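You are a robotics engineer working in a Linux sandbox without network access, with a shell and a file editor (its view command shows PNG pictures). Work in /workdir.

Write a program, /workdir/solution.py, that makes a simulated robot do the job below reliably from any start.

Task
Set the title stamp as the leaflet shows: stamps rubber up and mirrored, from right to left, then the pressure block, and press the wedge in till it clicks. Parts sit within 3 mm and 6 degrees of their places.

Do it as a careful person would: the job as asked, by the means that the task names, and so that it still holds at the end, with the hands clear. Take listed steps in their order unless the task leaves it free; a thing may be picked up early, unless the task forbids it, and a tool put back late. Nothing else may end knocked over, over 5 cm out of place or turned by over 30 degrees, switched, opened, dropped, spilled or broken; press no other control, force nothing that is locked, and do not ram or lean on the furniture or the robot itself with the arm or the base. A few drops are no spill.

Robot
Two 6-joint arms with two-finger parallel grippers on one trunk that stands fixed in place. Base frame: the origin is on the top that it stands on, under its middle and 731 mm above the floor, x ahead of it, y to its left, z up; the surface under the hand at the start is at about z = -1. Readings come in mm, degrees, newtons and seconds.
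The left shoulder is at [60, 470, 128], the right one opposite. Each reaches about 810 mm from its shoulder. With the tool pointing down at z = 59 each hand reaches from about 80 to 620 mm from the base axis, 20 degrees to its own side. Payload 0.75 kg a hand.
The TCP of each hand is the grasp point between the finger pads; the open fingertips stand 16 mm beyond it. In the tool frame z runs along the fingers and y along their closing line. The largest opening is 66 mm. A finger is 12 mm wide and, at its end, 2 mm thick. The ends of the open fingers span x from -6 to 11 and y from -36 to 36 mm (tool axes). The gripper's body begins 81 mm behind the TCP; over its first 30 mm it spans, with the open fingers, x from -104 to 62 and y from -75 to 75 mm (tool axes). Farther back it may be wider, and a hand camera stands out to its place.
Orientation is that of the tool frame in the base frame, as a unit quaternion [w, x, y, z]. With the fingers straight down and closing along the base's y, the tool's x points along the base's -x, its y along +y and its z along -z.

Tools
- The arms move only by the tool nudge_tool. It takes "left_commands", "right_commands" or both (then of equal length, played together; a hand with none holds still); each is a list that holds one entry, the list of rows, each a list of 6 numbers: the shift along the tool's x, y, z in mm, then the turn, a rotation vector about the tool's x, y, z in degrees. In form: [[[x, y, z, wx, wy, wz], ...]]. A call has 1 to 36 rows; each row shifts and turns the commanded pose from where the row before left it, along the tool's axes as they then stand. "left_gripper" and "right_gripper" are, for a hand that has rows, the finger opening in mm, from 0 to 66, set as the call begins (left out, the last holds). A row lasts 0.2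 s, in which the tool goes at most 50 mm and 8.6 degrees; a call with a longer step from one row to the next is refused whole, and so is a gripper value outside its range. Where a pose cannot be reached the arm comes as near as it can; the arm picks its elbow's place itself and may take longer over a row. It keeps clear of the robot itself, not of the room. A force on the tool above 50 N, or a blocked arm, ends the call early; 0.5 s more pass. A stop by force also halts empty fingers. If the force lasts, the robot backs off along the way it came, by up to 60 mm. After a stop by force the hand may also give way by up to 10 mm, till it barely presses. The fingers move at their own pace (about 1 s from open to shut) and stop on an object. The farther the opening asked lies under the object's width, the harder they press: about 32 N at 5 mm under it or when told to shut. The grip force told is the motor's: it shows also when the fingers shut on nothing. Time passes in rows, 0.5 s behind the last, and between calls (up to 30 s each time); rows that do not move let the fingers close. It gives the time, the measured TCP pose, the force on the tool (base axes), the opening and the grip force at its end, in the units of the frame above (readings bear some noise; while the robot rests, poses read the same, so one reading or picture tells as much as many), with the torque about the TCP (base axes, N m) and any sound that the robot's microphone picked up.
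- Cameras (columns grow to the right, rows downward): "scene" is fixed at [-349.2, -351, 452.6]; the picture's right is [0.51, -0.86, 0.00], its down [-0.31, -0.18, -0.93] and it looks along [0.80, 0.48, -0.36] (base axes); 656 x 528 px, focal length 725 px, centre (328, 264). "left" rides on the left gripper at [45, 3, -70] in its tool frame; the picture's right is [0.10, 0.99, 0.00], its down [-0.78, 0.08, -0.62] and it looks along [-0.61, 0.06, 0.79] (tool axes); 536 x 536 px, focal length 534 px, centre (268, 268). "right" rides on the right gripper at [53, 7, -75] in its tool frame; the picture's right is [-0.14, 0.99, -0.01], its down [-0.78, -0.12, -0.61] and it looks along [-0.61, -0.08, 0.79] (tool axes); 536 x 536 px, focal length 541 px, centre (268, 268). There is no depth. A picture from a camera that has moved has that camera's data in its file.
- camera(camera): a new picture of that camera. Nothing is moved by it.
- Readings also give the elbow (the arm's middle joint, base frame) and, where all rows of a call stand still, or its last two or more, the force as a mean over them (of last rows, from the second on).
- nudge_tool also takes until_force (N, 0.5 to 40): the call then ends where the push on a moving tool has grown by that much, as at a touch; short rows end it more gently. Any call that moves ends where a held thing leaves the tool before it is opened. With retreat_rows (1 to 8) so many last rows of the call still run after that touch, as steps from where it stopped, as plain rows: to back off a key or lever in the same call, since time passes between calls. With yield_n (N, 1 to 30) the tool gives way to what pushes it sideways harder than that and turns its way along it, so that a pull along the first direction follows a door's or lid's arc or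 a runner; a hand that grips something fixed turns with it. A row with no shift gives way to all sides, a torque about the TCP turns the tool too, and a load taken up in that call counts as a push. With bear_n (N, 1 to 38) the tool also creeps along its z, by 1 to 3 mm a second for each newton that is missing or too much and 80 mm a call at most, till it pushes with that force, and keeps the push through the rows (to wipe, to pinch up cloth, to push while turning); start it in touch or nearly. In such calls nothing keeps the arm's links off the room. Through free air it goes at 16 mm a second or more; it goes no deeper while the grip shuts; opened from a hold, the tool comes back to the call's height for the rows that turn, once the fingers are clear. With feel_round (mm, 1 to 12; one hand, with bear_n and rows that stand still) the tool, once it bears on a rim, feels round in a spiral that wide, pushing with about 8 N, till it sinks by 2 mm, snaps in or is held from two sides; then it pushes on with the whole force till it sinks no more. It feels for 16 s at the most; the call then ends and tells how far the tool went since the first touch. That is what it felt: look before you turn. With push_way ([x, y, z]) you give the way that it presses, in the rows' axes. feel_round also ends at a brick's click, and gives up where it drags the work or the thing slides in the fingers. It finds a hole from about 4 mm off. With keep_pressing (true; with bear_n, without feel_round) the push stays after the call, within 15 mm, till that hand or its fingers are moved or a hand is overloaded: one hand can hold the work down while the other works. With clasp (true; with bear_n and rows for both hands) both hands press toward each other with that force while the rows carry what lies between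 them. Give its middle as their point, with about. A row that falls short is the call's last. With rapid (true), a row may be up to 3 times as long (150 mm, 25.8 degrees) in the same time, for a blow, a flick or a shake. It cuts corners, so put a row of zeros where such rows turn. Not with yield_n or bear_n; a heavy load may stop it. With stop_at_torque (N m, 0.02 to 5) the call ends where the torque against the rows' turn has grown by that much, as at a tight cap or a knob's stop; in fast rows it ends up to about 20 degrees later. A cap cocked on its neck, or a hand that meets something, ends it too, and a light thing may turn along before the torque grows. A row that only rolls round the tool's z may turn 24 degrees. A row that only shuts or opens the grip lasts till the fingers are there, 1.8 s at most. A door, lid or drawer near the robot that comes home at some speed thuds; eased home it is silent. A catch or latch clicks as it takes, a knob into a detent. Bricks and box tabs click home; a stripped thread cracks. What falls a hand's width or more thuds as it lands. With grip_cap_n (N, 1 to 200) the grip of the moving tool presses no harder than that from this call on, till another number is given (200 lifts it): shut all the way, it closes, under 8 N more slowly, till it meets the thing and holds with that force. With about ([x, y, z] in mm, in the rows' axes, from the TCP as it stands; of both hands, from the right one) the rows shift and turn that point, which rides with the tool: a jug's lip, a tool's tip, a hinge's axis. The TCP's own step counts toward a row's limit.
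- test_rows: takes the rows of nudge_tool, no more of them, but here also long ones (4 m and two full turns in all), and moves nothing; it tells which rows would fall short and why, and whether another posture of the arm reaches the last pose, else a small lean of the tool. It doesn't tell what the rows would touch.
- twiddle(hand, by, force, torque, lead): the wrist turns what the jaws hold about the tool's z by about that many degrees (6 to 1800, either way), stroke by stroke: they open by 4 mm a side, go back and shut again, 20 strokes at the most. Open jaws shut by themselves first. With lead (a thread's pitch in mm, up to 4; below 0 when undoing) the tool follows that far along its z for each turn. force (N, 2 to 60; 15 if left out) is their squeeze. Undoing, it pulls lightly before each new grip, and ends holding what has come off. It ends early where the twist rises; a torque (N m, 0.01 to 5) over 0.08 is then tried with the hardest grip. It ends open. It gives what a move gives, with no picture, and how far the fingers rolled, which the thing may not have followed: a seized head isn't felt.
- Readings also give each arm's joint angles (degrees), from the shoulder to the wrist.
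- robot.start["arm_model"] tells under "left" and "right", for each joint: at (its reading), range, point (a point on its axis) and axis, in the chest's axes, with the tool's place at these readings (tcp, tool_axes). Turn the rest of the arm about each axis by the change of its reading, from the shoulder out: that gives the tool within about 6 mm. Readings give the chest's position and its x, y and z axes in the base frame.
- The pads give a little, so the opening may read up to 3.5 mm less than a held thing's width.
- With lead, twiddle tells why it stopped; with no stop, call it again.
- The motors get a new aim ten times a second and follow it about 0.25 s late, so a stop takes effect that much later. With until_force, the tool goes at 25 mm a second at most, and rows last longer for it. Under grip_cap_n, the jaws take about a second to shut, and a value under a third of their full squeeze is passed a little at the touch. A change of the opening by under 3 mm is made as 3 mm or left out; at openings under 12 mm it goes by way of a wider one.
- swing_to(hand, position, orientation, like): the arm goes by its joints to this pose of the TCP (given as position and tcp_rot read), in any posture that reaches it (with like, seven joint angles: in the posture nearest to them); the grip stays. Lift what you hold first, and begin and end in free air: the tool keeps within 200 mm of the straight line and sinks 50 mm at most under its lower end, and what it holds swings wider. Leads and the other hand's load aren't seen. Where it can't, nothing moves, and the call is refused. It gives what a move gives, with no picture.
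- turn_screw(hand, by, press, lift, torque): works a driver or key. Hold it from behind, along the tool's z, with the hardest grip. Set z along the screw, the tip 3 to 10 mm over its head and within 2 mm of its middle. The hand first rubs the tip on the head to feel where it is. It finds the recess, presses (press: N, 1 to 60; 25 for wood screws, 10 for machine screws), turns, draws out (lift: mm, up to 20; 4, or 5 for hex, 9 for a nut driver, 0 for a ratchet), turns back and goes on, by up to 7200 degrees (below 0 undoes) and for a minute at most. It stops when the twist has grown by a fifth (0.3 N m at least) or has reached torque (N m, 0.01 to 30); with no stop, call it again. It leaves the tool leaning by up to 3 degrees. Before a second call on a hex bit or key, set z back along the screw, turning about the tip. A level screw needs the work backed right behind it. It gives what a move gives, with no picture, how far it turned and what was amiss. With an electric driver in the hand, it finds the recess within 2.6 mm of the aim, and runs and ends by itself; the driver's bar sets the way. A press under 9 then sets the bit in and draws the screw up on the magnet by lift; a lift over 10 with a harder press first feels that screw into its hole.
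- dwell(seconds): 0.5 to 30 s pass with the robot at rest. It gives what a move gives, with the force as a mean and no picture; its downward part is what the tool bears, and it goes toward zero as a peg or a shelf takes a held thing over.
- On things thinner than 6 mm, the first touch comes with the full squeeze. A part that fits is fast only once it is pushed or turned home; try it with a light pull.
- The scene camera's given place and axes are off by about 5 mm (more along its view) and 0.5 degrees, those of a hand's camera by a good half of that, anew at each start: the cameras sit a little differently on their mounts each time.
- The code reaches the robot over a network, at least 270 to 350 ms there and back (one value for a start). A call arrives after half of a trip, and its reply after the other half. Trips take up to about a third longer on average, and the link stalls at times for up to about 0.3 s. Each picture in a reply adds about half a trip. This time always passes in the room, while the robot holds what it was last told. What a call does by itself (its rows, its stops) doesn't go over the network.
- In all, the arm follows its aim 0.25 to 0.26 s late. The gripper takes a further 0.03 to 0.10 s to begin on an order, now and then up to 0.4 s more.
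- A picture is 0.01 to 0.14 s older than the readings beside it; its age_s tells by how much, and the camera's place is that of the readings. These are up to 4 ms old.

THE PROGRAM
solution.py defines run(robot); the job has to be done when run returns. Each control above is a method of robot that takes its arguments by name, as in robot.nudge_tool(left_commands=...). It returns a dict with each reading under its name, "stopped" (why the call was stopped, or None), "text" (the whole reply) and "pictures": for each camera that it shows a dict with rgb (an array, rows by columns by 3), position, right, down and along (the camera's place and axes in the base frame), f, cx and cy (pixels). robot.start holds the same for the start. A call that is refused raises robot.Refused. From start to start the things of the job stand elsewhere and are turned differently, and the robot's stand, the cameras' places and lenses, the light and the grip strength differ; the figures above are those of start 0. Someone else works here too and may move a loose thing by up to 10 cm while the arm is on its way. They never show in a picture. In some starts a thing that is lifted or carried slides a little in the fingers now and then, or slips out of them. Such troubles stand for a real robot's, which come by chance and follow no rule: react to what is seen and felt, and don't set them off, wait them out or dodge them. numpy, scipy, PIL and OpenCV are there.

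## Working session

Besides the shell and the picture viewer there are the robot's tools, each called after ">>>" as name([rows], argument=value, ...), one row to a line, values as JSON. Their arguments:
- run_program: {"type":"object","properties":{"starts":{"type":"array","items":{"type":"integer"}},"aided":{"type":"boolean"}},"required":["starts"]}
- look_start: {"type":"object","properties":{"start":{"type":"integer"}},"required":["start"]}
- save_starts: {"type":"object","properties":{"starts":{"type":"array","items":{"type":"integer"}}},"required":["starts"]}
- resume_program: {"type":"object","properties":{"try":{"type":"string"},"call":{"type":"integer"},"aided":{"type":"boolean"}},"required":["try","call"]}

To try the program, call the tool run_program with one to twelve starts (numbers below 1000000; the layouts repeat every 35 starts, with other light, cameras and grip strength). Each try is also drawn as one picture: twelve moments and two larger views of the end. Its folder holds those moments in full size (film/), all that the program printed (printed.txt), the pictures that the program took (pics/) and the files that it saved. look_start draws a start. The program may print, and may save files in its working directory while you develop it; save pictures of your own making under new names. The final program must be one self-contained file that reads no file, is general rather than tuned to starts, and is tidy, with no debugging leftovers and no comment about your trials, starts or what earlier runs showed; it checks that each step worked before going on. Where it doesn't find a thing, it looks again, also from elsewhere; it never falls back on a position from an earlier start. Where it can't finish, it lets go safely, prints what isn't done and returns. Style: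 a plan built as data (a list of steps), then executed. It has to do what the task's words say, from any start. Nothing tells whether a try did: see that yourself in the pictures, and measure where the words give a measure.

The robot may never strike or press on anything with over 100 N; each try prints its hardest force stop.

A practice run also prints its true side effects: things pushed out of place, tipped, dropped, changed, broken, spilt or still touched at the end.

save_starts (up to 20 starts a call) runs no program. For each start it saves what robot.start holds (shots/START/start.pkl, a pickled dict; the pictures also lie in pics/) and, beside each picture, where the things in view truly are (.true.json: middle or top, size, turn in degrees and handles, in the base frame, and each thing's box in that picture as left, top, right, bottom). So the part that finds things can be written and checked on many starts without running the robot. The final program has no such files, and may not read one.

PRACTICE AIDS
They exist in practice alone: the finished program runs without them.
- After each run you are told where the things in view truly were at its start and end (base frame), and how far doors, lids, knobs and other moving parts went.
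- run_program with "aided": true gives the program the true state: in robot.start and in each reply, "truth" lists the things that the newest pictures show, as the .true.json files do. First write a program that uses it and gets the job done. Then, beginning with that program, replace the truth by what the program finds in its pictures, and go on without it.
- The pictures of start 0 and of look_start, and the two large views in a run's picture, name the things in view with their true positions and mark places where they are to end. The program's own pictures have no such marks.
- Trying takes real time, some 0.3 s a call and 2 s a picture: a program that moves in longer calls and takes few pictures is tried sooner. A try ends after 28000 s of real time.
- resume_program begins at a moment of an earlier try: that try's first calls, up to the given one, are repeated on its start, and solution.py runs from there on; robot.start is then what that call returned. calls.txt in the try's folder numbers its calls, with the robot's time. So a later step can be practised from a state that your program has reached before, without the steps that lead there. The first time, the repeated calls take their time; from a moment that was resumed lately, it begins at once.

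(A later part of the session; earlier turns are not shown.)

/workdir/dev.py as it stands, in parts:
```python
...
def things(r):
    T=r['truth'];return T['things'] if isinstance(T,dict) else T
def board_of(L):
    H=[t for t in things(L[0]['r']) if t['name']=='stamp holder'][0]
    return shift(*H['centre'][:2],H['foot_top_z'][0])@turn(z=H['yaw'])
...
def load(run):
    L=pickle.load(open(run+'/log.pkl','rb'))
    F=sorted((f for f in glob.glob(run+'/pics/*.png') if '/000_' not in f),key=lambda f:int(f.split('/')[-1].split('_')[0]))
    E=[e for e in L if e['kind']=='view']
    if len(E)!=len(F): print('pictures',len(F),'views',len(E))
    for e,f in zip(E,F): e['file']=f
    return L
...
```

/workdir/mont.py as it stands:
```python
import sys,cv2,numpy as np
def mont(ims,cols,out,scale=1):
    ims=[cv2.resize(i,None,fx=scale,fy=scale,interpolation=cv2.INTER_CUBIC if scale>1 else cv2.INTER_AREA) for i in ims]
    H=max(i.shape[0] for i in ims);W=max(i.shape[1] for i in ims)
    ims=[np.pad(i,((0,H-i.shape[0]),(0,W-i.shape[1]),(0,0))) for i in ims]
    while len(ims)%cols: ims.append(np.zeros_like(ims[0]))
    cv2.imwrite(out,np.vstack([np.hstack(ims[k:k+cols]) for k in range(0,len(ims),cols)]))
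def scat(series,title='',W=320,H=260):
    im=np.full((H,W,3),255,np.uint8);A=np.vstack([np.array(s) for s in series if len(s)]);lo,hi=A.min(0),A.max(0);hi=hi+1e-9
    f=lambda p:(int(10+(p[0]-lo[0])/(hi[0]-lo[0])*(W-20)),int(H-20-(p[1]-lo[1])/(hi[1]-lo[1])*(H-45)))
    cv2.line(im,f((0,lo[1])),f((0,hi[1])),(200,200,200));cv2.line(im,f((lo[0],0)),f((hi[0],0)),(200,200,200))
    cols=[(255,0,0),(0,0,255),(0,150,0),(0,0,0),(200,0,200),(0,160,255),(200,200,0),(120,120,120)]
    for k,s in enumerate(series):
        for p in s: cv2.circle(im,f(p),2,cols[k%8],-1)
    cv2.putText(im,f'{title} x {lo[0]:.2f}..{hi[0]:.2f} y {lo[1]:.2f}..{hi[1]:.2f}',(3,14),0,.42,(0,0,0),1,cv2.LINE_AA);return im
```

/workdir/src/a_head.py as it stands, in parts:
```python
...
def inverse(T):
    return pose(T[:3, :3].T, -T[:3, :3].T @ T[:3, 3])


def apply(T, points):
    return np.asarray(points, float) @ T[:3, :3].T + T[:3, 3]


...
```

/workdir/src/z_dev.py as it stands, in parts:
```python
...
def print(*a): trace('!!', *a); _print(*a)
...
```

```bash
cd /workdir && cat src/l_job.py src/z_dev.py dev.py rep.py
```

```text
# ------------------------------------------------------------------ the job

# How a part can shift and turn between two walls: in the fingers and in the holder.
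IN_HAND = np.eye(6)[[0, 2, 4, 1, 3, 5]] * [[6], [6], [14], [4], [4], [4]]
IN_CHANNEL = np.eye(6)[[0, 2, 4, 1, 3, 5]] * [[4], [3], [6], [0.3], [1], [1]]
FITS = 0.45
PLAY = 3.0
ACROSS = [way + aside for way in (90, 270) for aside in (-30, -15, 0, 15, 30)]
PRESS_LIMIT = 42.0


@dataclass
class Step:
    action: str
    kind: Kind = None
    slot: np.ndarray = None
    loose: int = 0


def make_plan(title):
    """The steps of the job; the row is filled from its right end."""
    steps, edge = [], CHANNEL_HALF[0]
    kinds = [KINDS[name] for name in [*title, "block", "wedge"]]
    for index, kind in enumerate(kinds):
        slot = kind.resting(np.eye(4), edge - kind.half[0], 0, 0, CHANNEL_FLOOR)
        steps.append(Step("set", kind, slot, kinds[index:].count(kind)))
        edge -= 2 * kind.half[0]
    return steps + [Step("press", KINDS["wedge"], steps[-1].slot)]


class Job:
    def __init__(self, robot):
        self.room = Room()
        self.hands = [Hand(robot, name, self.room) for name in HANDS]
        self.scout = Scout(self.hands, self.room)

    def look_round(self):
        for hand in self.hands:
            hand.follow(np.linspace(hand.q, hand.rest, 9))
        for hand in self.hands:
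            self.scout.use(hand).get_bearings()
        title = self.scout.read_title()
        self.scout.survey()
        trace([(p.kind.name, *np.round(p.place[:2]).tolist()) for p in self.room.loose], title)
        return title

    def pick(self, hand, part, grip):
        """Takes the part by this grip and lifts it."""
        self.scout.use(hand).travel(hand.arm.joints_for(shift(z=HOVER) @ part.pose @ grip), WIDE)
        self.room.loose.remove(part)
        part = self.confirm(hand, part)
        tool, near = part.pose @ grip, HOLDER + [other.box for other in self.room.loose]
        openings = grip_width(part.kind, grip) + np.array([20, 16, 12, 8])
        opening = next((gap for gap in openings if hand.clearance(tool, gap, near) > 2), openings[-1])
        hand.settle(shift(z=20) @ tool, (2.5, 2, 4), opening)
        part = self.confirm(hand, part)
        hand.settle(part.pose @ grip, (1.2, 1.5, 1.2))
        hand.set_fingers(0)
        if abs(hand.gap - grip_width(part.kind, grip) + 1.5) > 3:
            raise Trouble(f"the fingers shut to {hand.gap} mm")
        hand.load = Part(part.kind, inverse(hand.tool) @ part.pose, named=part.named)
        hand.load.pose[1, 3] = 0
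        hand.rise(HOVER)
        self.gauge(hand)

    def confirm(self, hand, part):
        view = hand.look()
        part = refit(view, part, hidden=hidden_by(self.room.obstacles()))
        if part.score < FITS:
            raise Trouble("it is no longer where it was")
        return part

    def gauge(self, hand):
        """Measures how the part sits in the fingers; gives the tool's pose in the part's frame."""
        if hand.gap < 4:
            raise Trouble("it has left the fingers")
        view = hand.look()
        view.eye = hand.arm.mount()
        load = refit(view, hand.load, IN_HAND)
        if load.score < FITS:
            raise Trouble("it sits askew in the fingers")
        hand.load = load
        return inverse(load.pose)

    def let_go(self, hand):
        hand.set_fingers(min(hand.gap + 12, WIDE))
        hand.load = None
        hand.rise(HOVER)

    def put_down(self, hand, stop):
        hand.travel(hand.arm.joints_for(shift(z=HOVER) @ stop @ inverse(hand.load.pose)))
        tool = stop @ self.gauge(hand)
        hand.settle(shift(z=6) @ tool, (3, 3, 2))
        trace("  put", hand.push(shift(z=-1) @ tool))
        part = Part(hand.load.kind, shift(*(hand.tool - tool)[:2, 3]) @ stop, named=hand.load.named)
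        self.let_go(hand)
        self.scout.enter(part)
        if part.kind.is_stamp and not part.named:
            part.guessed = True

    def insert(self, hand, slot):
        """Lowers the held part into the holder a little left of the row and slides it up to the row."""
        kind, row = hand.load.kind, self.room.row
        edge = row[-1].place[0] - row[-1].kind.half[0] if row else CHANNEL_HALF[0]
        beside = shift(x=min(edge - kind.half[0] - slot[0, 3], 0) - PLAY) @ slot
        entry = shift(x=max(kind.half[0] + 0.5 - CHANNEL_HALF[0] - beside[0, 3], 0)) @ beside
        hand.travel(hand.arm.joints_for(shift(z=HOVER) @ beside @ inverse(hand.load.pose)))
        for dodge in (shift(), shift(-1.5, 0.8), shift(1.2, -0.8)):
            try:
                hand.settle(shift(z=34) @ beside @ self.gauge(hand), (1.5, 2, 3))
                hand.glide(shift(z=17) @ beside @ inverse(hand.load.pose))
                grip = self.gauge(hand)
                hand.settle(shift(z=16) @ dodge @ entry @ grip, (1.1, 0.7, 2))
                trace("  rim", step_between(entry, hand.tool @ hand.load.pose))
                short = hand.push(shift(z=0.5) @ dodge @ entry @ grip)
                trace("  in", step_between(entry, hand.tool @ hand.load.pose), hand.reply[hand.name + "_contact_force"])
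                if short < 4:
                    break
            except Blocked as trouble:
                print(f"{kind.name}: {trouble}")
            hand.rise(slot[2, 3] + HOVER - apply(hand.tool, hand.load.place)[2])
        else:
            raise Trouble("it does not go into the holder")
        if kind.name != "wedge":
            hand.push(shift(x=2.5) @ slot @ grip)
            trace("  slid", step_between(slot, hand.tool @ hand.load.pose), hand.reply[hand.name + "_contact_force"])
        self.let_go(hand)

    def check_seat(self, kind, slot):
        """Looks at the slot from the side and adds the part to the row if it stands there."""
        view = self.scout.view_of(slot[:3, 3], 150, 38, ACROSS)
        part = refit(view, Part(kind, slot, named=kind.is_stamp), IN_CHANNEL, hidden_by(self.room.obstacles()))
        if part.score < FITS:
            raise Trouble("it is not in its slot")
        if np.any(np.array(apart(slot, part.pose)) > (2.5, 5)):
            self.scout.enter(part)
            raise Trouble("it does not sit right")
        self.room.row.append(part)

    def recover(self, hand):
        """Brings the hand back into free air, with nothing in it."""
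        if hand.gap < 4:
            hand.load = None
        if hand.load:
            hand.rise(HOVER)
            spot = free_spots(self.hands, self.room, None)[0]
            lowest = apply(hand.tool, hand.load.corners)[:, 2].min()
            tool = shift(*(spot - hand.tool[:3, 3])[:2], -lowest) @ hand.tool
            hand.travel(hand.arm.joints_for(shift(z=HOVER) @ tool))
            hand.push(tool)
        if hand.opening < WIDE:
            self.let_go(hand)

    def set(self, step):
        last_seen = step.slot[:3, 3]
        for _ in range(10):
            parts = self.scout.find(step.kind, step.loose, last_seen)
            part = min(parts, key=lambda part: norm(part.place - last_seen), default=None)
            move = part and plan_move(self.hands, self.room, part, step.slot)
            if not move:
                return False
            trace(step.kind.name, part.place, move.hand.name, move.goal[:3, 3], (part.pose @ move.grip)[:3, 2], (move.goal @ move.grip)[:3, 2], (move.goal @ move.grip)[:3, 0])
            try:
                self.pick(move.hand, part, move.grip)
                if not move.final:
                    self.put_down(move.hand, move.goal)
                    last_seen = move.goal[:3, 3]
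                    continue
                self.insert(move.hand, move.goal)
                self.check_seat(step.kind, move.goal)
                return True
            except Trouble as trouble:
                print(f"{step.kind.name}: {trouble}")
                self.recover(move.hand)
                last_seen = move.hand.tool[:3, 3]
        return False

    def press(self, step):
        wedge = self.room.row[-1]
        head = apply(wedge.pose, wedge.kind.half * UP)
        tools = np.array([shift(*head) @ turn(z=heading) @ DOWN @ turn(y=lean) @ shift(*-TIP)
                          for heading in range(0, 360, 15) for lean in range(-30, 31, 5)])
        costs = [reach_costs(hand, tools, self.room.fixtures()) + 0.2 * np.abs(tools[:, 0, 0]) for hand in self.hands]
        which, best = np.unravel_index(np.argmin(costs), np.shape(costs))
        hand, tool = self.scout.use(self.hands[which]), tools[best]
        hand.travel(hand.arm.joints_for(shift(z=25) @ tool), 0)
        hand.settle(shift(z=5) @ tool, (1, 1, 2))
        unloaded, drift = hand.force, np.zeros(2)
        for depth in np.arange(0, 45, 2.5):
            hand.push(shift(*-drift, -depth) @ tool)
            drift = (apply(hand.tool, TIP) - head)[:2]
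            trace("  press", depth, apply(hand.tool, TIP) - head, hand.force - unloaded)
            if hand.heard_click or (hand.force - unloaded)[2] > PRESS_LIMIT or norm(drift) > 4:
                break
        hand.rise(HOVER)
        return hand.heard_click


def run(robot):
    job = Job(robot)
    for step in make_plan(job.look_round()):
        if not getattr(job, step.action)(step):
            break
    job.scout.use(None)
import pickle as _pickle, time as _time
np.set_printoptions(precision=2, suppress=True, linewidth=200)
_LOG = []
_TXT = []
_print = print
def trace(*a): _TXT.append(' '.join(f'{x:.2f}' if isinstance(x, (float, np.floating)) else str(x) for x in a))
def print(*a): trace('!!', *a); _print(*a)
class _Rec:
    def __init__(s, robot): s._r = robot; s.start = robot.start; s.Refused = robot.Refused; s.n = 0; s.truth = None
    def __getattr__(s, name):
        def call(**kw):
            r = getattr(s._r, name)(**kw); s.n += 1
            if r.get('truth') is not None: s.truth = r['truth']
            odd = [l for l in r['text'].split('\n') if not l.startswith(('time', 'left_', 'right_', 'chest', 'left joints', 'right joints'))]
            if name != 'camera' and (odd or r['stopped']): trace('CALL', s.n, r['stopped'], odd)
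            _LOG.append(dict(kind=name, n=s.n, kw=kw, r={k: v for k, v in r.items() if k not in ('pictures', 'truth')}))
            return r
        return call
_snap = Hand.snap
def _snap2(self):
    v = _snap(self); v.n = self.robot.n
    _LOG.append(dict(kind='view', n=v.n, h=self.name, v=v.__dict__, q=self.q, gap=self.gap, tool=self.tool, mount=self.arm.mount(), truth=self.robot.truth, errors=self.arm.errors))
    for e in [e for e in _LOG if 'v' in e][:-1]: _strip(e)
    return v
def _strip(e):
    v = e.pop('v'); e.update({k: v[k] for k in ('eye', 'on_grid', 'grey', 'focal', 'centre')})
Hand.snap = _snap2
_run = run
def run(robot):
    rec = _Rec(robot); t = _time.process_time()
    _LOG.clear(); _LOG.append(dict(kind='start', r={k: v for k, v in robot.start.items() if k != 'pictures'}))
    try: _run(rec)
    finally:
        for e in _LOG:
            if 'v' in e: _strip(e)
        _pickle.dump(_LOG, open('log.pkl', 'wb')); print('cpu', round(_time.process_time() - t), 'calls', rec.n); open('trace.txt', 'w').write('\n'.join(_TXT) + '\n')
import glob,pickle,time
exec(''.join(open(f).read() for f in sorted(glob.glob('/workdir/src/[a-y]_*.py'))))
def trace(*a): pass
from mont import *
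np.set_printoptions(precision=2,suppress=True,linewidth=190)
DATA=[f'runs/006_start{s}' for s in(2,11,15,34)]+[f'runs/005_start{s}' for s in(1,3,10,15,22,33)]
def things(r):
    T=r['truth'];return T['things'] if isinstance(T,dict) else T
def board_of(L):
    H=[t for t in things(L[0]['r']) if t['name']=='stamp holder'][0]
    return shift(*H['centre'][:2],H['foot_top_z'][0])@turn(z=H['yaw'])
def dark_mask(v):
    g=blur(v.rgb.max(2),1.5);m=(g<.5*np.median(v.rgb[:150].max(2))).astype(np.uint8)
    n,l=cv2.connectedComponents(cv2.morphologyEx(m,cv2.MORPH_OPEN,np.ones((9,9))))
    keep=set(l[200:,0])|set(l[200:,-1]);keep.discard(0)
    v.clear*=~grown(np.isin(l,list(keep)),13)
def param_fit(groups,make,p0,sd,reaches=(1.5,1,.7,.5,.5,.4,.4),hidden=None):
    "groups: list of [views,T]; shared shape params"
    p=np.array(p0,float);n=len(p)
    for reach in reaches:
        N=np.diag(1/np.array(sd,float)**2*np.ones(n));b=N@(p0-p);w=make(p);ws=[make(p+1e-4*np.eye(n)[i]) for i in range(n)]
        for g in groups:
            g[1]=T=fit_wire(g[0],w,g[1],reaches=(reach,),hidden=hidden)[0];NN=np.eye(n+3)*1e-6;bb=np.zeros(n+3)
            for v in g[0]:
                px=max(1.5,reach*v.focal/min(170,norm(T[:3,3]-v.eye[:3,3])));ac,off,wt,st=edge_offsets(v,contrast_image(v,.6),w,T,px,hidden)
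                h=v.project(apply(T,w.ends.mean(1)))
                J=np.array([((v.project(apply(T,x.ends.mean(1)))-h)*ac).sum(1)/1e-4 for x in ws]+[((v.project(apply(moved(T,1e-3*f),w.ends.mean(1)))-h)*ac).sum(1)/1e-3 for f in FLAT])
                t=wt*st/(1+(off/(.5*px))**4)/8;NN+=(J*t)@J.T;bb+=J@(t*off)
            K=NN[:n,n:]@np.linalg.inv(NN[n:,n:]);N+=NN[:n,:n]-K@NN[n:,:n];b+=bb[:n]-K@bb[n:]
        p=p+np.linalg.solve(N,b)
    return p,np.sqrt(np.diag(np.linalg.inv(N)))
def draw(v,wire,T,size=300,mm=50,c=None,hidden=None,text=''):
    c=T[:3,3] if c is None else np.array(c,float);px=v.project(c);k=norm(c-v.eye[:3,3])/v.focal*size/mm;M=np.array([[-k,0,size/2+k*px[0]],[0,-k,size/2+k*px[1]]])
    im=cv2.warpAffine(np.clip((v.rgb*140/v.grey)[:,:,::-1]*(.7+.3*v.clear[...,None]),0,255).astype(np.uint8),M,(size,size),flags=cv2.INTER_CUBIC)
    if wire is not None:
      P,_,w,seen=wire.probes(v,T[None],hidden=hidden)
      for p in P[0][(w[0]>0)[:,None]&seen[0]]: cv2.circle(im,tuple(((M@[*p,1])*16).astype(int)),12,(0,255,0),-1,cv2.LINE_AA,4)
    for j,t in enumerate(text.split('\n')): cv2.putText(im,t,(3,12+13*j),0,.4,(255,255,255),3);cv2.putText(im,t,(3,12+13*j),0,.4,(0,0,0))
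    return im
def data_views(run):
    out=pickle.load(open('eyes.pkl','rb'));L=pickle.load(open(run+'/log.pkl','rb'));B=board_of(L)
    for r in out[run]:
        if r['tag']=='fric' or r['tag']=='finger' and L[r['i']]['r'][r['h']+'_finger_gap']<60: continue
        e=L[r['i']];v=View(e['p'],r['eye']);dark_mask(v);bare_board(v,6);v.info=r;v.B=B;v.things=things(e);v.e=e
        yield v

def load(run):
    L=pickle.load(open(run+'/log.pkl','rb'))
    F=sorted((f for f in glob.glob(run+'/pics/*.png') if '/000_' not in f),key=lambda f:int(f.split('/')[-1].split('_')[0]))
    E=[e for e in L if e['kind']=='view']
    if len(E)!=len(F): print('pictures',len(F),'views',len(E))
    for e,f in zip(E,F): e['file']=f
    return L
def log_view(run,e,B=None):
    rgb=cv2.imread(e['file'])[:,:,::-1]
    v=View(dict(rgb=rgb,f=e['focal'],cx=e['centre'][0]+.5,cy=e['centre'][1]+.5),e['eye']);v.grey=e['grey'];v.on_grid=e['on_grid']
    v.tool=e['eye']@inverse(e['mount'])
    for f in finger_points(e['gap']): v.hide(apply(v.tool,f),6)
    v.e=e;v.n=e['n'];v.B=B;v.things=things(e) if e['truth'] else []
    return v
def run_views(run):
    L=load(run);B=board_of(L) if L[0]['r'].get('truth') else None
    for e in L:
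        if e['kind']=='view': yield log_view(run,e,B)
def view_n(run,n): return log_view(run,[e for e in load(run) if e['kind']=='view' and e['n']==n][0])
def whole(v,text=None):
    im=np.clip((v.rgb*140/v.grey)[:,:,::-1],0,255).astype(np.uint8).copy()
    cv2.drawContours(im,cv2.findContours(np.uint8(v.clear>0),cv2.RETR_LIST,1)[0],-1,(0,255,0),1)
    cv2.putText(im,text or str(v.n),(5,25),0,.8,(0,0,255),2);return im
"""summary of runs: python3 rep.py 013"""
import sys,glob,re,pickle,numpy as np
for r in sorted(glob.glob(f'runs/{sys.argv[1]}_start*'),key=lambda r:int(r.split('start')[1])):
    T=open(r+'/trace.txt').read().split('\n')
    P=[l for l in T if l.startswith('  press')]
    print(r[5:],'|',' ; '.join(l[:110] for l in T if l.startswith(('CALL','inspected')) and 'inspected block' not in l and 'inspected wedge' not in l),'|',P[-1][8:] if P else '')
```

```bash
cd /workdir && ls runs | tail -20; for s in 3 6 5 8; do echo == $s; grep -n "press\|wedge" runs/013_start$s/trace.txt | tail -32; done
```

```text
005_start3
005_start33
006_start11
006_start15
006_start2
006_start34
007_start12
007_start16
009_start14
010_start4
011_start0
011_start1
011_start2
012_start3
013_start14
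013_start3
013_start5
013_start6
013_start7
013_start8
== 3
12:noted wedge [ 64.9  146.97  16.  ] 0.66
13:[('heart', 92.0, -98.0), ('O', 238.0, -77.0), ('T', 312.0, 50.0), ('F', 295.0, -32.0), ('M', 171.0, 1.0), ('A', 240.0, 45.0), ('N', -161.0, -87.0), ('E', -234.0, -101.0), ('H', -305.0, 21.0), ('Y', -300.0, -25.0), ('M', -228.0, 41.0), ('star', -37.0, 164.0), ('O', -144.0, 66.0), ('block', 7.0, 96.0), ('wedge', 65.0, 147.0)] ['M', 'O', 'N', 'T', 'H', 'heart', 'O', 'F', 'star', 'M', 'E']
146:inspected wedge [ 63.7  137.86   9.  ] [-0.29 -0.96  0.  ] 0.26
147:noted wedge [ 61.54 139.17   5.  ] 0.52
148:inspected wedge [ 61.61 139.12   5.  ] [0.38 0.93 0.  ] 0.59
149:wedge [ 61.61 139.12   5.  ] right [105.  75.   5.] [ 0. -0. -1.] [ 0.  0. -1.] [-1.  0. -0.]
150:    refit 383 wedge [ 0.12 -0.    0.   -0.   -0.   -0.07] 0.86 0.86 seen 1.00 paint 0.70 glyph -
151:    refit 385 wedge [ 0.09  0.02  0.   -0.   -0.    0.03] 0.83 0.83 seen 1.00 paint 0.81 glyph -
152:    refit 391 wedge [0.13 0.23 0.14 0.01 0.66 0.03] 0.96 0.90 seen 0.66 paint 0.79 glyph -
153:    refit 393 wedge [0.01 0.01 0.04 0.   0.02 0.01] 0.95 0.85 seen 0.66 paint 0.75 glyph -
155:wedge [104.22  75.54   5.  ] left [-105.5    0.    26. ] [ 0.61 -0.   -0.79] [ 0.79  0.   -0.61] [-0.61  0.   -0.79]
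156:    refit 400 wedge [-0.04 -0.41  0.    0.   -0.    0.26] 0.87 0.87 seen 1.00 paint 0.58 glyph -
157:    refit 403 wedge [-0.01 -0.09  0.   -0.   -0.   -0.13] 0.82 0.82 seen 1.00 paint 0.58 glyph -
158:    refit 409 wedge [-1.23  0.1   4.07 -0.03 21.48 -0.34] 0.78 0.95 seen 0.66 paint 0.56 glyph -
159:    refit 411 wedge [ 0.05 -0.13 -0.29  0.    0.12  0.09] 0.89 0.89 seen 0.66 paint 0.97 glyph -
160:    refit 416 wedge [  1.18  -0.25  -4.17   0.26 -19.01   0.74] 0.73 0.86 seen 0.66 paint 0.97 glyph -
163:    refit 424 wedge [-0.62  0.04  0.98 -0.16  0.56  0.4 ] 0.67 0.84 seen 0.63 paint 0.96 glyph -
164:  press 0.00 [ 0.78 -0.22  0.42] [ 0.5 -0.2  1.1]
165:  press 2.50 [ 1.47 -0.05 -0.08] [ 1.8 -1.9  5.5]
166:  press 5.00 [ 2.24  0.14 -0.28] [ 1.5 -5.2 11.3]
167:  press 7.50 [ 3.53  0.13 -0.56] [ 1.  -3.5 13.8]
168:  press 10.00 [ 3.25  0.02 -0.56] [ 0.4 -2.6 14.7]
169:  press 12.50 [ 4.03 -0.06 -0.76] [-0.1 -3.8 17.8]
== 6
207:    refit 495 wedge [ 1.82  0.07 -1.04  1.34  4.58  1.56] 0.59 0.81 seen 0.83 paint 0.90 glyph -
210:    refit 500 wedge [ 0.07 -0.09 -0.02  0.06  0.17  0.  ] 0.75 0.73 seen 0.83 paint 0.91 glyph -
211:    refit 505 wedge [ 0.07 -0.4  -0.05  0.02  0.07  0.  ] 0.79 0.80 seen 0.82 paint 0.92 glyph -
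214:    refit 510 wedge [ 0.01  0.22 -0.05  0.06 -0.07 -0.01] 0.70 0.69 seen 0.83 paint 0.90 glyph -
215:    refit 513 wedge [ 0.38 -0.49 -0.79  1.59 -0.04  0.5 ] 0.60 0.72 seen 0.64 paint 0.91 glyph -
218:!! wedge: it does not go into the holder
219:noted wedge [ 21.73 -90.29  16.  ] 0.61
220:inspected wedge [ 31.74 -91.51   5.  ] [ 0.99 -0.11  0.  ] 0.68
221:wedge [ 31.74 -91.51   5.  ] left [-105.   90.    5.] [ 0. -0. -1.] [-0.  0. -1.] [ 0.87 -0.5  -0.  ]
222:    refit 537 wedge [ 0.06  0.29  0.   -0.    0.   -0.05] 0.88 0.88 seen 1.00 paint 0.90 glyph -
223:    refit 539 wedge [ 0.02  0.    0.    0.    0.   -0.02] 0.90 0.90 seen 1.00 paint 0.87 glyph -
224:    refit 543 wedge [ 0.1   0.12  0.31  0.02  0.05 -0.01] 0.88 0.90 seen 0.69 paint 0.70 glyph -
225:    refit 545 wedge [ 0.   -0.04  0.03 -0.01  0.   -0.02] 0.95 0.63 seen 0.69 paint 0.86 glyph -
227:wedge [-104.38   89.94    5.  ] left [-105.5    0.    26. ] [ 0.53 -0.3  -0.79] [ 0.79  0.   -0.61] [-0.61  0.   -0.79]
228:    refit 551 wedge [ 0.38 -0.2   0.    0.    0.    0.24] 0.82 0.83 seen 1.00 paint 0.43 glyph -
229:    refit 553 wedge [ 0.08 -0.07  0.   -0.    0.    0.13] 0.80 0.80 seen 1.00 paint 0.44 glyph -
230:    refit 557 wedge [-1.75  0.31  4.15  0.18 15.52  0.3 ] 0.84 0.97 seen 0.71 paint 0.46 glyph -
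231:    refit 559 wedge [ 0.16 -0.1  -0.37 -0.02  0.22  0.  ] 0.82 0.83 seen 0.67 paint 0.95 glyph -
232:    refit 562 wedge [ 0.1  -0.01 -0.23 -0.02  0.19  0.02] 0.75 0.69 seen 0.67 paint 0.96 glyph -
235:    refit 569 wedge [ -3.05   0.06  -0.43  -0.07 -15.62  -0.38] 0.21 0.73 seen 0.62 paint 0.90 glyph -
236:!! wedge: it does not sit right
237:wedge [-108.55    0.06   25.57] left [-105.5    0.    26. ] [ 0.14 -0.   -0.99] [ 0.13 -0.   -0.99] [-0.99  0.   -0.13]
238:    refit 571 wedge [-0.33  0.38  0.    0.    0.    1.25] 0.76 0.83 seen 0.69 paint 0.94 glyph -
239:    refit 573 wedge [-0.24 -0.04  0.   -0.    0.    0.05] 0.83 0.83 seen 0.69 paint 0.94 glyph -
240:    refit 577 wedge [ 1.5   0.21 -0.29 -0.36  3.46  0.25] 0.90 0.97 seen 0.62 paint 0.95 glyph -
241:    refit 579 wedge [-0.01 -0.   -0.01  0.02  0.02  0.  ] 0.87 0.74 seen 0.62 paint 0.95 glyph -
242:    refit 582 wedge [ 0.07 -0.12 -0.08  0.04  0.   -0.01] 0.83 0.76 seen 0.63 paint 0.87 glyph -
245:    refit 588 wedge [-0.52  0.05  0.95  0.15  0.35 -0.52] 0.64 0.87 seen 0.64 paint 0.86 glyph -
246:  press 0.00 [ 0.57 -1.07  0.43] [-1.9  3.9  3.8]
247:  press 2.50 [ 0.97 -0.25 -0.21] [-3.8  4.3  6.4]
248:  press 5.00 [ 1.61 -0.13 -0.24] [-4.2  3.6 11.3]
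249:  press 7.50 [ 4.01 -0.27 -0.74] [-3.1  0.9 15.9]
== 5
15:noted wedge [ 74.8  155.76   5.  ] 0.66
16:noted wedge [ 74.76 155.96   5.  ] 0.81
18:[('heart', 139.0, -60.0), ('O', 243.0, -74.0), ('T', 368.0, 58.0), ('A', 240.0, 45.0), ('F', 272.0, -22.0), ('M', 198.0, 42.0), ('N', -112.0, -53.0), ('H', -287.0, 10.0), ('Y', -300.0, -25.0), ('O', -156.0, 63.0), ('E', -237.0, -20.0), ('M', -231.0, 45.0), ('star', -16.0, 134.0), ('wedge', 75.0, 156.0), ('block', 21.0, 178.0)] ['M', 'O', 'N', 'T', 'H', 'heart', 'O', 'F', 'star', 'M', 'E']
151:inspected wedge [ 74.71 155.71   5.  ] [0.84 0.54 0.  ] 0.56
152:wedge [ 74.71 155.71   5.  ] right [120. 105.   5.] [-0. -0. -1.] [ 0.  0. -1.] [-0.87 -0.5  -0.  ]
153:    refit 369 wedge [ 0.04  0.19  0.   -0.    0.    0.17] 0.87 0.87 seen 1.00 paint 0.91 glyph -
154:    refit 371 wedge [ 0.13 -0.    0.   -0.   -0.   -0.1 ] 0.89 0.89 seen 1.00 paint 0.90 glyph -
155:    refit 376 wedge [ 0.29  0.25  0.06  0.01  0.26 -0.02] 0.96 0.82 seen 0.68 paint 0.96 glyph -
156:    refit 378 wedge [ 0.09  0.01 -0.09  0.01 -0.09 -0.03] 0.96 0.83 seen 0.68 paint 0.97 glyph -
158:wedge [119.68 104.2    5.  ] left [-105.5    0.    26. ] [ 0.53  0.3  -0.79] [ 0.79 -0.   -0.61] [ 0.61 -0.    0.79]
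159:    refit 385 wedge [0.32 0.03 0.   0.   0.   0.03] 0.96 0.97 seen 0.79 paint 0.97 glyph -
160:    refit 387 wedge [-0.1   0.09  0.   -0.   -0.   -0.17] 0.96 0.96 seen 1.00 paint 0.96 glyph -
161:    refit 392 wedge [-0.11  0.23  0.05 -0.02  0.2  -0.04] 0.96 0.96 seen 0.60 paint 0.89 glyph -
162:    refit 394 wedge [-0.12  0.15  0.12  0.01  0.11 -0.01] 0.88 0.65 seen 0.59 paint 0.89 glyph -
163:    refit 397 wedge [-0.   -0.02  0.08 -0.   -0.08  0.04] 0.85 0.68 seen 0.59 paint 0.86 glyph -
166:    refit 404 wedge [-0.35 -0.01  1.96  0.17 -0.41  0.21] 0.40 0.82 seen 0.62 paint 0.96 glyph -
167:  press 0.00 [0.48 0.45 0.14] [ 0.4 -1.5  1.3]
168:  press 2.50 [ 1.19  0.28 -1.21] [ 1.6 -2.8  5.8]
170:  press 5.00 [ 1.73  0.64 -2.32] [ 1.1 -1.8  8.5]
== 8
12:noted wedge [ 52.31 108.99   5.  ] 0.59
13:noted wedge [ 46.45 115.91  16.  ] 0.66
15:[('heart', 158.0, -108.0), ('T', 288.0, 40.0), ('O', 285.0, -27.0), ('F', 340.0, -69.0), ('A', 240.0, 45.0), ('M', 138.0, 71.0), ('N', -147.0, -92.0), ('Y', -300.0, -25.0), ('E', -264.0, -41.0), ('M', -224.0, 31.0), ('H', -305.0, 79.0), ('O', -171.0, 39.0), ('star', -134.0, 90.0), ('wedge', 52.0, 109.0), ('wedge', 46.0, 116.0), ('block', -13.0, 160.0)] ['M', 'O', 'N', 'T', 'H', 'heart', 'O', 'F', 'star', 'M', 'E']
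165:inspected wedge [ 52.65 107.85   5.  ] [-0.7   0.71  0.  ] 0.48
166:inspected wedge [ 52.66 107.81   5.  ] [-0.7   0.71  0.  ] 0.54
167:wedge [ 52.66 107.81   5.  ] left [-105.5    0.    26. ] [ 0.43 -0.43 -0.79] [ 0.79 -0.   -0.61] [ 0.61 -0.    0.79]
168:    refit 411 wedge [ 0.16  0.1   0.   -0.   -0.   -0.03] 0.94 0.94 seen 1.00 paint 0.97 glyph -
169:    refit 413 wedge [ 0.03 -0.02  0.    0.    0.   -0.07] 0.96 0.96 seen 1.00 paint 0.95 glyph -
170:    refit 419 wedge [-0.42  0.14 -0.24 -0.01  0.02 -0.03] 0.97 0.95 seen 0.57 paint 0.89 glyph -
171:    refit 421 wedge [-0.22  0.02 -0.07  0.   -0.08 -0.01] 0.75 0.78 seen 0.58 paint 0.88 glyph -
172:    refit 424 wedge [ 0.01  0.07  0.04 -0.02 -0.02  0.02] 0.70 0.61 seen 0.55 paint 0.86 glyph -
175:    refit 430 wedge [ 0.52 -0.04  2.    0.22 -4.18  0.34] 0.34 0.67 seen 0.68 paint 0.92 glyph -
176:  press 0.00 [-0.68 -0.51  0.  ] [-3.2  4.3  2.4]
177:  press 2.50 [ 0.39  0.57 -0.9 ] [-8.9  8.4  7.1]
179:  press 5.00 [ 0.11  1.01 -2.08] [-3.  5. 15.]
```

View /workdir/start0/pics/000_scene.png

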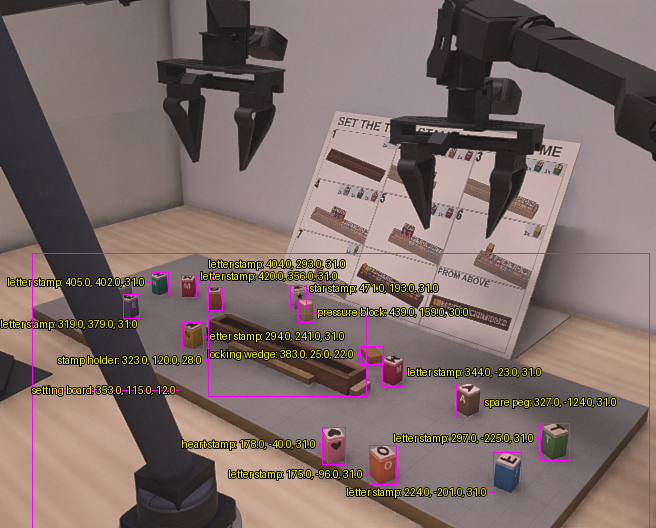

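```bash
cd /workdir && sed -n 158,175p runs/013_start3/trace.txt; tail -22 runs/013_start3/calls.txt | cut -c1-200; ls runs/013_start3 runs/013_start3/film; python3 - <<'E'
import dev
from dev import *
for s in (3,6,5,8):
    run=f'runs/013_start{s}'
    L=load(run);B=board_of(L)
    e=[e for e in L if e['kind']=='view'][-1]
    print(s,e['n'],e['h'])
    for t in things(e):
        c=apply(inverse(B),t['centre'])
        if abs(c[1])<10 and abs(c[0])<120: print('  ',t['name'],c,t.get('yaw'),t.get('size'),t['foot_top_z'], {k:v for k,v in t.items() if k not in('name','centre','yaw','size','foot_top_z','box','boxes')})
E
```

```text
    refit 409 wedge [-1.23  0.1   4.07 -0.03 21.48 -0.34] 0.78 0.95 seen 0.66 paint 0.56 glyph -
    refit 411 wedge [ 0.05 -0.13 -0.29  0.    0.12  0.09] 0.89 0.89 seen 0.66 paint 0.97 glyph -
    refit 416 wedge [  1.18  -0.25  -4.17   0.26 -19.01   0.74] 0.73 0.86 seen 0.66 paint 0.97 glyph -
  rim [-0.62  0.23 16.53  0.07  0.04 -0.03]
  in [ 0.44  0.03  3.9   0.31 -0.53  0.23] [-1.4, 2.2, 8.2]
    refit 424 wedge [-0.62  0.04  0.98 -0.16  0.56  0.4 ] 0.67 0.84 seen 0.63 paint 0.96 glyph -
  press 0.00 [ 0.78 -0.22  0.42] [ 0.5 -0.2  1.1]
  press 2.50 [ 1.47 -0.05 -0.08] [ 1.8 -1.9  5.5]
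  press 5.00 [ 2.24  0.14 -0.28] [ 1.5 -5.2 11.3]
  press 7.50 [ 3.53  0.13 -0.56] [ 1.  -3.5 13.8]
  press 10.00 [ 3.25  0.02 -0.56] [ 0.4 -2.6 14.7]
  press 12.50 [ 4.03 -0.06 -0.76] [-0.1 -3.8 17.8]
!! cpu 63 calls 435
414 896.3 s nudge_tool
415 898.4 s nudge_tool
416 898.8 s camera
417 902.2 s nudge_tool
418 904.0 s nudge_tool
419 906.0 s nudge_tool
420 908.2 s nudge_tool
421 909.9 s nudge_tool
422 912.2 s nudge_tool
423 917.3 s nudge_tool
424 917.7 s camera
425 920.8 s nudge_tool
426 922.9 s nudge_tool
427 924.8 s nudge_tool
428 926.7 s nudge_tool
429 928.5 s nudge_tool
430 930.4 s nudge_tool
431 932.5 s nudge_tool
432 934.6 s nudge_tool
433 936.7 s nudge_tool
434 939.0 s nudge_tool
435 945.3 s nudge_tool
runs/013_start3:
calls.txt
film
film.png
log.pkl
pics
printed.txt
solution.py
trace.txt

runs/013_start3/film:
00_0s.png
01_50s.png
02_75s.png
03_130s.png
04_161s.png
05_230s.png
06_289s.png
07_400s.png
08_498s.png
09_693s.png
10_810s.png
11_946s.png
3 424 left
   letter stamp [-59.21   0.16  24.  ] -85.0 [18.0, 18.0, 29.0] [20.0, 49.0] {'tilt': 0}
   letter stamp [84.38  0.65 24.  ] 95.0 [18.0, 18.0, 29.0] [20.0, 49.0] {'tilt': 0}
   letter stamp [66.27  0.22 24.  ] -85.0 [18.0, 18.0, 29.0] [20.0, 49.0] {'tilt': 0}
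   letter stamp [49.25  0.71 24.  ] -85.0 [18.0, 18.0, 29.0] [20.0, 49.0] {'tilt': 0}
   letter stamp [31.23  1.28 24.  ] -85.0 [18.0, 18.0, 29.0] [20.0, 49.0] {'tilt': 0}
   heart stamp [13.12  0.86 24.  ] -85.0 [18.0, 18.0, 29.0] [20.0, 49.0] {'tilt': 0}
   letter stamp [-4.98  0.44 24.  ] 95.0 [18.0, 18.0, 29.0] [20.0, 49.0] {'tilt': 0}
   letter stamp [-23.     1.01  24.  ] -85.0 [18.0, 18.0, 29.0] [20.0, 49.0] {'tilt': 0}
   star stamp [-41.11   0.58  24.  ] -85.0 [18.0, 18.0, 29.0] [20.0, 49.0] {'tilt': 0}
   letter stamp [102.4    0.08  24.  ] -85.0 [18.0, 18.0, 29.0] [20.0, 49.0] {'tilt': 0}
   letter stamp [-77.23   0.73  24.  ] -84.0 [18.0, 18.0, 29.0] [20.0, 49.0] {'tilt': 0}
   pressure block [-93.26   1.13  23.  ] 96.0 [14.0, 18.0, 26.0] [20.0, 46.0] {'tilt': 0}
   locking wedge [-106.29    1.27   27.  ] 96.0 [10.0, 18.0, 32.0] [21.0, 53.0] {'tilt': 0}
   stamp holder [ 0.09  1.   11.  ] -85.0 [239.0, 35.0, 22.0] [10.0, 32.0] {'tilt': 0}
6 588 left
   letter stamp [-59.01   0.03  25.  ] -89.0 [18.0, 18.0, 29.0] [20.0, 50.0] {'tilt': 0}
   letter stamp [85.   -0.48 25.  ] -89.0 [18.0, 18.0, 29.0] [20.0, 50.0] {'tilt': 0}
   letter stamp [67.04  1.83 30.  ] -89.0 [18.0, 18.0, 29.0] [24.0, 56.0] {'tilt': 12}
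   letter stamp [48.99 -0.86 25.  ] -89.0 [18.0, 18.0, 29.0] [20.0, 50.0] {'tilt': 0}
   letter stamp [31.01  0.46 25.  ] 91.0 [18.0, 18.0, 29.0] [20.0, 50.0] {'tilt': 0}
   heart stamp [13.02  0.77 25.  ] -89.0 [18.0, 18.0, 29.0] [20.0, 50.0] {'tilt': 0}
   letter stamp [-5.    0.09 25.  ] 91.0 [18.0, 18.0, 29.0] [20.0, 50.0] {'tilt': 0}
   letter stamp [-23.    0.4  25. ] -89.0 [18.0, 18.0, 29.0] [20.0, 50.0] {'tilt': 0}
   star stamp [-40.99   0.72  25.  ] -89.0 [18.0, 18.0, 29.0] [20.0, 50.0] {'tilt': 0}
   letter stamp [103.02   0.2   25.  ] -89.0 [18.0, 18.0, 29.0] [20.0, 50.0] {'tilt': 0}
   letter stamp [-77.01   0.34  25.  ] -89.0 [18.0, 18.0, 29.0] [20.0, 50.0] {'tilt': 0}
   pressure block [-93.     0.62  23.  ] 91.0 [14.0, 18.0, 26.0] [20.0, 46.0] {'tilt': 0}
   locking wedge [-106.      0.85   28.  ] -90.0 [10.0, 18.0, 32.0] [22.0, 54.0] {'tilt': 0}
   stamp holder [ 0.  0. 11.] -89.0 [239.0, 35.0, 22.0] [10.0, 32.0] {'tilt': 0}
5 404 right
   letter stamp [-58.25   0.11  25.  ] -78.0 [18.0, 18.0, 29.0] [19.0, 49.0] {'tilt': 0}
   letter stamp [85.7  -0.84 25.  ] -78.0 [18.0, 18.0, 29.0] [19.0, 49.0] {'tilt': 0}
   letter stamp [67.47 -0.03 25.  ] 102.0 [18.0, 18.0, 29.0] [19.0, 49.0] {'tilt': 0}
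   letter stamp [49.03 -0.2  25.  ] -78.0 [18.0, 18.0, 29.0] [19.0, 49.0] {'tilt': 0}
   letter stamp [31.78  0.4  25.  ] -78.0 [18.0, 18.0, 29.0] [19.0, 49.0] {'tilt': 0}
   heart stamp [13.13 -0.75 25.  ] -78.0 [18.0, 18.0, 29.0] [19.0, 49.0] {'tilt': 0}
   letter stamp [-5.1   0.06 25.  ] 102.0 [18.0, 18.0, 29.0] [19.0, 49.0] {'tilt': 0}
   letter stamp [-22.56  -0.32  25.  ] -78.0 [18.0, 18.0, 29.0] [19.0, 49.0] {'tilt': 0}
   star stamp [-41.    -0.49  25.  ] -78.0 [18.0, 18.0, 29.0] [19.0, 49.0] {'tilt': 0}
   letter stamp [103.16  -0.46  25.  ] -78.0 [18.0, 18.0, 29.0] [19.0, 49.0] {'tilt': 0}
   letter stamp [-76.69  -0.06  25.  ] -78.0 [18.0, 18.0, 29.0] [19.0, 49.0] {'tilt': 0}
   pressure block [-91.98   0.13  23.  ] 102.0 [14.0, 18.0, 26.0] [19.0, 45.0] {'tilt': 0}
   locking wedge [-105.32   -0.1    28.  ] 102.0 [10.0, 18.0, 32.0] [21.0, 53.0] {'tilt': 0}
   stamp holder [ 0.98 -0.21 11.  ] -78.0 [239.0, 35.0, 22.0] [9.0, 31.0] {'tilt': 0}
8 430 left
   letter stamp [-59.68   0.7   25.  ] -98.0 [18.0, 18.0, 29.0] [25.0, 54.0] {'tilt': 0}
   letter stamp [84.85 -0.19 25.  ] 82.0 [18.0, 18.0, 29.0] [25.0, 54.0] {'tilt': 0}
   letter stamp [66.61  0.27 25.  ] -98.0 [18.0, 18.0, 29.0] [25.0, 54.0] {'tilt': 0}
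   letter stamp [48.37  0.74 25.  ] -98.0 [18.0, 18.0, 29.0] [25.0, 54.0] {'tilt': 0}
   letter stamp [31.26  0.35 25.  ] 82.0 [18.0, 18.0, 29.0] [25.0, 54.0] {'tilt': 0}
   heart stamp [13.01  0.82 25.  ] -98.0 [18.0, 18.0, 29.0] [25.0, 54.0] {'tilt': 0}
   letter stamp [-5.09  0.29 25.  ] -98.0 [18.0, 18.0, 29.0] [25.0, 54.0] {'tilt': 0}
   letter stamp [-23.33   0.76  25.  ] -98.0 [18.0, 18.0, 29.0] [25.0, 54.0] {'tilt': 0}
   star stamp [-41.44   0.24  25.  ] -98.0 [18.0, 18.0, 29.0] [25.0, 54.0] {'tilt': 0}
   letter stamp [102.96   0.33  25.  ] -98.0 [18.0, 18.0, 29.0] [25.0, 54.0] {'tilt': 0}
   letter stamp [-76.79   0.32  25.  ] -97.0 [18.0, 18.0, 29.0] [25.0, 54.0] {'tilt': 0}
   pressure block [-93.05   1.06  23.  ] 82.0 [14.0, 18.0, 26.0] [25.0, 51.0] {'tilt': 0}
   locking wedge [-106.2     1.23   27.  ] 82.0 [10.0, 18.0, 32.0] [26.0, 58.0] {'tilt': 0}
   stamp holder [ 0.  0. 11.] -98.0 [239.0, 35.0, 22.0] [15.0, 37.0] {'tilt': 0}
```

```bash
cd /workdir && grep -n "" runs/013_start14/trace.txt | sed -n '/inspected wedge/,$p' | cut -c1-220; grep -h "CALL" runs/01[0-3]_*/trace.txt | cut -c1-200
```

```text
163:inspected wedge [161.3  141.41   5.  ] [-0.22  0.97  0.  ] 0.59
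164:wedge [161.3  141.41   5.  ] right [ 75. -90.   5.] [ 0. -0. -1.] [-0.  0. -1.] [-0.5  -0.87 -0.  ]
165:    refit 456 wedge [-0.02  0.09  0.   -0.   -0.   -0.03] 0.90 0.90 seen 1.00 paint 0.85 glyph -
166:    refit 459 wedge [-0.   -0.05  0.    0.   -0.   -0.1 ] 0.91 0.91 seen 1.00 paint 0.80 glyph -
167:    refit 467 wedge [ 0.12  0.13  0.07 -0.01  0.4   0.04] 0.97 0.89 seen 0.58 paint 0.82 glyph -
168:    refit 469 wedge [ 0.02  0.01 -0.04 -0.    0.37  0.  ] 0.93 0.87 seen 0.58 paint 0.86 glyph -
169:  put 1.11
170:wedge [ 75.2  -89.81   5.  ] left [-105.5    0.    26. ] [ 0.35  0.61 -0.71] [ 0.71 -0.   -0.71] [ 0.71 -0.    0.71]
171:    refit 476 wedge [-0.11 -0.02  0.   -0.    0.    0.04] 0.97 0.97 seen 0.48 paint 0.88 glyph -
172:    refit 480 wedge [ 0.26 -0.05  0.    0.   -0.    0.24] 0.95 0.95 seen 1.00 paint 0.88 glyph -
173:CALL 485 stopped in row 7 (left hand): the held thing left the tool; the commanded pose is now the measured one ['stopped in row 7 (left hand): the held thing left the tool; the commanded pose is now the measured one
174:!! wedge: the left arm stopped: stopped in row 7 (left hand): the held thing left the tool; the commanded pose is now the measured one
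175:noted wedge [ 70.93 -88.85  16.  ] 0.60
176:inspected wedge [ 65.39 -98.32   9.  ] [-0.62 -0.79  0.  ] 0.45
177:wedge [ 65.39 -98.32   9.  ] right [ 15. -90.  16.] [ 0.44  0.56 -0.71] [-0.61 -0.35 -0.71] [-0.61 -0.35  0.71]
178:    refit 500 wedge [-6.43 -4.95  0.   -0.   -0.   16.07] 0.07 0.45 seen 0.72 paint 0.69 glyph -
179:    refit 503 wedge [ 3.27  6.38  0.    0.    0.   15.9 ] 0.09 0.20 seen 1.00 paint 0.75 glyph -
180:!! wedge: it is no longer where it was
181:noted wedge [ 64.95 -97.93   5.  ] 0.69
182:inspected wedge [ 65.05 -98.03   5.  ] [-0.61 -0.79  0.  ] 0.62
183:wedge [ 65.05 -98.03   5.  ] right [ 75. -90.  16.] [ 0.37  0.48 -0.79] [-0.4   0.69 -0.61] [-0.3   0.53  0.79]
184:    refit 515 wedge [ 0.08  0.02  0.   -0.    0.   -0.02] 0.94 0.94 seen 1.00 paint 0.98 glyph -
185:    refit 517 wedge [ 0.1  -0.1   0.    0.   -0.    0.02] 0.92 0.92 seen 1.00 paint 0.96 glyph -
186:    refit 522 wedge [-0.07  0.12 -0.04  0.01 -0.06  0.02] 0.97 0.86 seen 0.50 paint 0.87 glyph -
187:    refit 524 wedge [ 0.01  0.03 -0.04  0.01  0.05  0.01] 0.95 0.82 seen 0.50 paint 0.89 glyph -
188:  put 1.02
189:wedge [ 75.05 -88.37  16.  ] left [-105.5    0.    26. ] [-0.  0. -1.] [ 0.  0. -1.] [-1.  0. -0.]
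190:    refit 532 wedge [0.2  0.34 0.   0.   0.   0.02] 0.86 0.86 seen 1.00 paint 0.90 glyph -
191:!! wedge: the left hand is held up on its way down
192:noted wedge [ 75.16 -88.11  16.  ] 0.70
193:inspected wedge [ 75.3  -88.14  16.  ] [0. 0. 1.] 0.61
194:wedge [ 75.3  -88.14  16.  ] left [-105.5    0.    26. ] [-0.  0. -1.] [ 0.  0. -1.] [-1.  0. -0.]
195:    refit 547 wedge [0.05 0.09 0.   0.   0.   0.12] 0.86 0.86 seen 1.00 paint 0.90 glyph -
196:    refit 553 wedge [ 0.01  0.03  0.    0.    0.   -0.02] 0.88 0.88 seen 1.00 paint 0.87 glyph -
197:    refit 559 wedge [ 0.04  0.11 -0.04 -0.01  0.38 -0.01] 0.83 0.68 seen 0.62 paint 0.59 glyph -
198:    refit 561 wedge [ 0.16 -0.04  0.12  0.02 -0.2   0.01] 0.81 0.64 seen 0.62 paint 0.39 glyph -
199:    refit 567 wedge [-10.36   0.78  -4.84  -2.06  -5.42  -1.52] 0.67 0.77 seen 0.53 paint 0.17 glyph -
200:!! wedge: it sits askew in the fingers
201:noted wedge [ 11.24 -88.53  16.  ] 0.56
202:inspected wedge [ 11.1  -88.62  16.  ] [0. 0. 1.] 0.61
203:wedge [ 11.1  -88.62  16.  ] left [-105.5    0.    26. ] [ 0.  0. -1.] [ 0.  0. -1.] [-1.  0. -0.]
204:    refit 588 wedge [0.04 0.09 0.   0.   0.   0.19] 0.75 0.76 seen 1.00 paint 0.87 glyph -
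205:    refit 592 wedge [-0.08 -0.13  0.    0.    0.   -0.01] 0.76 0.78 seen 1.00 paint 0.84 glyph -
206:CALL 596 stopped in row 5 (left hand): the held thing left the tool; the commanded pose is now the measured one ['stopped in row 5 (left hand): the held thing left the tool; the commanded pose is now the measured one
207:!! wedge: the left arm stopped: stopped in row 5 (left hand): the held thing left the tool; the commanded pose is now the measured one
208:noted wedge [  7.55 -89.59  16.  ] 0.73
209:inspected wedge [  7.43 -89.59  16.  ] [0. 0. 1.] 0.62
210:wedge [  7.43 -89.59  16.  ] left [-105.5    0.    26. ] [ 0. -0. -1.] [ 0.  0. -1.] [-1.  0. -0.]
211:    refit 610 wedge [ 0.03  0.04  0.    0.    0.   -0.01] 0.75 0.75 seen 1.00 paint 0.86 glyph -
212:    refit 612 wedge [-0.01 -0.01  0.    0.    0.   -0.05] 0.75 0.75 seen 1.00 paint 0.83 glyph -
213:CALL 616 stopped in row 7 (left hand): the held thing left the tool; the commanded pose is now the measured one ['stopped in row 7 (left hand): the held thing left the tool; the commanded pose is now the measured one
214:!! wedge: the left arm stopped: stopped in row 7 (left hand): the held thing left the tool; the commanded pose is now the measured one
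215:noted wedge [-17.06 -91.75   5.  ] 0.78
216:inspected wedge [-17.1  -91.73   5.  ] [-1.   -0.01  0.  ] 0.67
217:wedge [-17.1  -91.73   5.  ] left [-105.5    0.    26. ] [ 0.79  0.01 -0.61] [ 0.61 -0.   -0.79] [ 0.79 -0.    0.61]
218:    refit 630 wedge [-0.07 -0.09  0.   -0.    0.   -0.04] 0.97 0.97 seen 0.42 paint 0.76 glyph -
219:    refit 634 wedge [-0.21 -0.1   0.   -0.    0.   -0.12] 0.95 0.95 seen 1.00 paint 0.90 glyph -
220:    refit 639 wedge [-0.7   0.07 -0.48 -0.01 -1.78  0.01] 0.88 0.60 seen 0.42 paint 0.96 glyph -
221:    refit 641 wedge [ 1.48 -1.4   8.85  1.18 19.87  1.26] 0.75 0.82 seen 0.58 paint 0.46 glyph -
222:    refit 646 wedge [ 1.69  0.17 -3.45 -0.09 -0.11  0.07] 0.72 0.87 seen 0.57 paint 0.97 glyph -
223:  rim [ 0.01 -0.21 16.75  0.13  0.06 -0.29]
224:  in [ 4.44  1.42  7.56  0.46 -1.13 -0.24] [1.2, -1.3, 10.2]
225:    refit 653 wedge [-0.12  0.31  0.04 -0.03 -0.24  0.01] 0.73 0.70 seen 0.56 paint 0.97 glyph -
226:    refit 656 wedge [12.08  0.43  0.19 -0.02 -5.6  -0.97] 0.64 0.74 seen 1.00 paint 0.18 glyph -
227:!! wedge: it sits askew in the fingers
228:noted wedge [ 38.93 -92.69   5.  ] 0.62
229:inspected wedge [ 38.81 -92.7    5.  ] [ 1.   -0.06  0.  ] 0.64
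230:wedge [ 38.81 -92.7    5.  ] left [-90.  75.   5.] [ 0. -0. -1.] [-0.  0. -1.] [ 0.87 -0.5  -0.  ]
231:    refit 673 wedge [ 0.03  0.09  0.    0.   -0.   -0.01] 0.75 0.74 seen 1.00 paint 0.94 glyph -
232:    refit 677 wedge [ 0.03 -0.    0.   -0.    0.    0.01] 0.82 0.82 seen 1.00 paint 0.91 glyph -
233:    refit 682 wedge [-0.31  0.13 -0.01  0.02 -0.05  0.02] 0.89 0.88 seen 0.69 paint 0.61 glyph -
234:    refit 684 wedge [-0.   -0.01  0.07  0.02 -0.07 -0.02] 0.90 0.80 seen 0.69 paint 0.89 glyph -
235:  put 0.71
236:!! cpu 142 calls 689
CALL 335 None ['heard: snap']
CALL 485 stopped in row 7 (left hand): the held thing left the tool; the commanded pose is now the measured one ['stopped in row 7 (left hand): the held thing left the tool; the commanded pose is now 
CALL 596 stopped in row 5 (left hand): the held thing left the tool; the commanded pose is now the measured one ['stopped in row 5 (left hand): the held thing left the tool; the commanded pose is now 
CALL 616 stopped in row 7 (left hand): the held thing left the tool; the commanded pose is now the measured one ['stopped in row 7 (left hand): the held thing left the tool; the commanded pose is now 
CALL 411 None ['heard: snap']
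CALL 437 None ['heard: snap']
```

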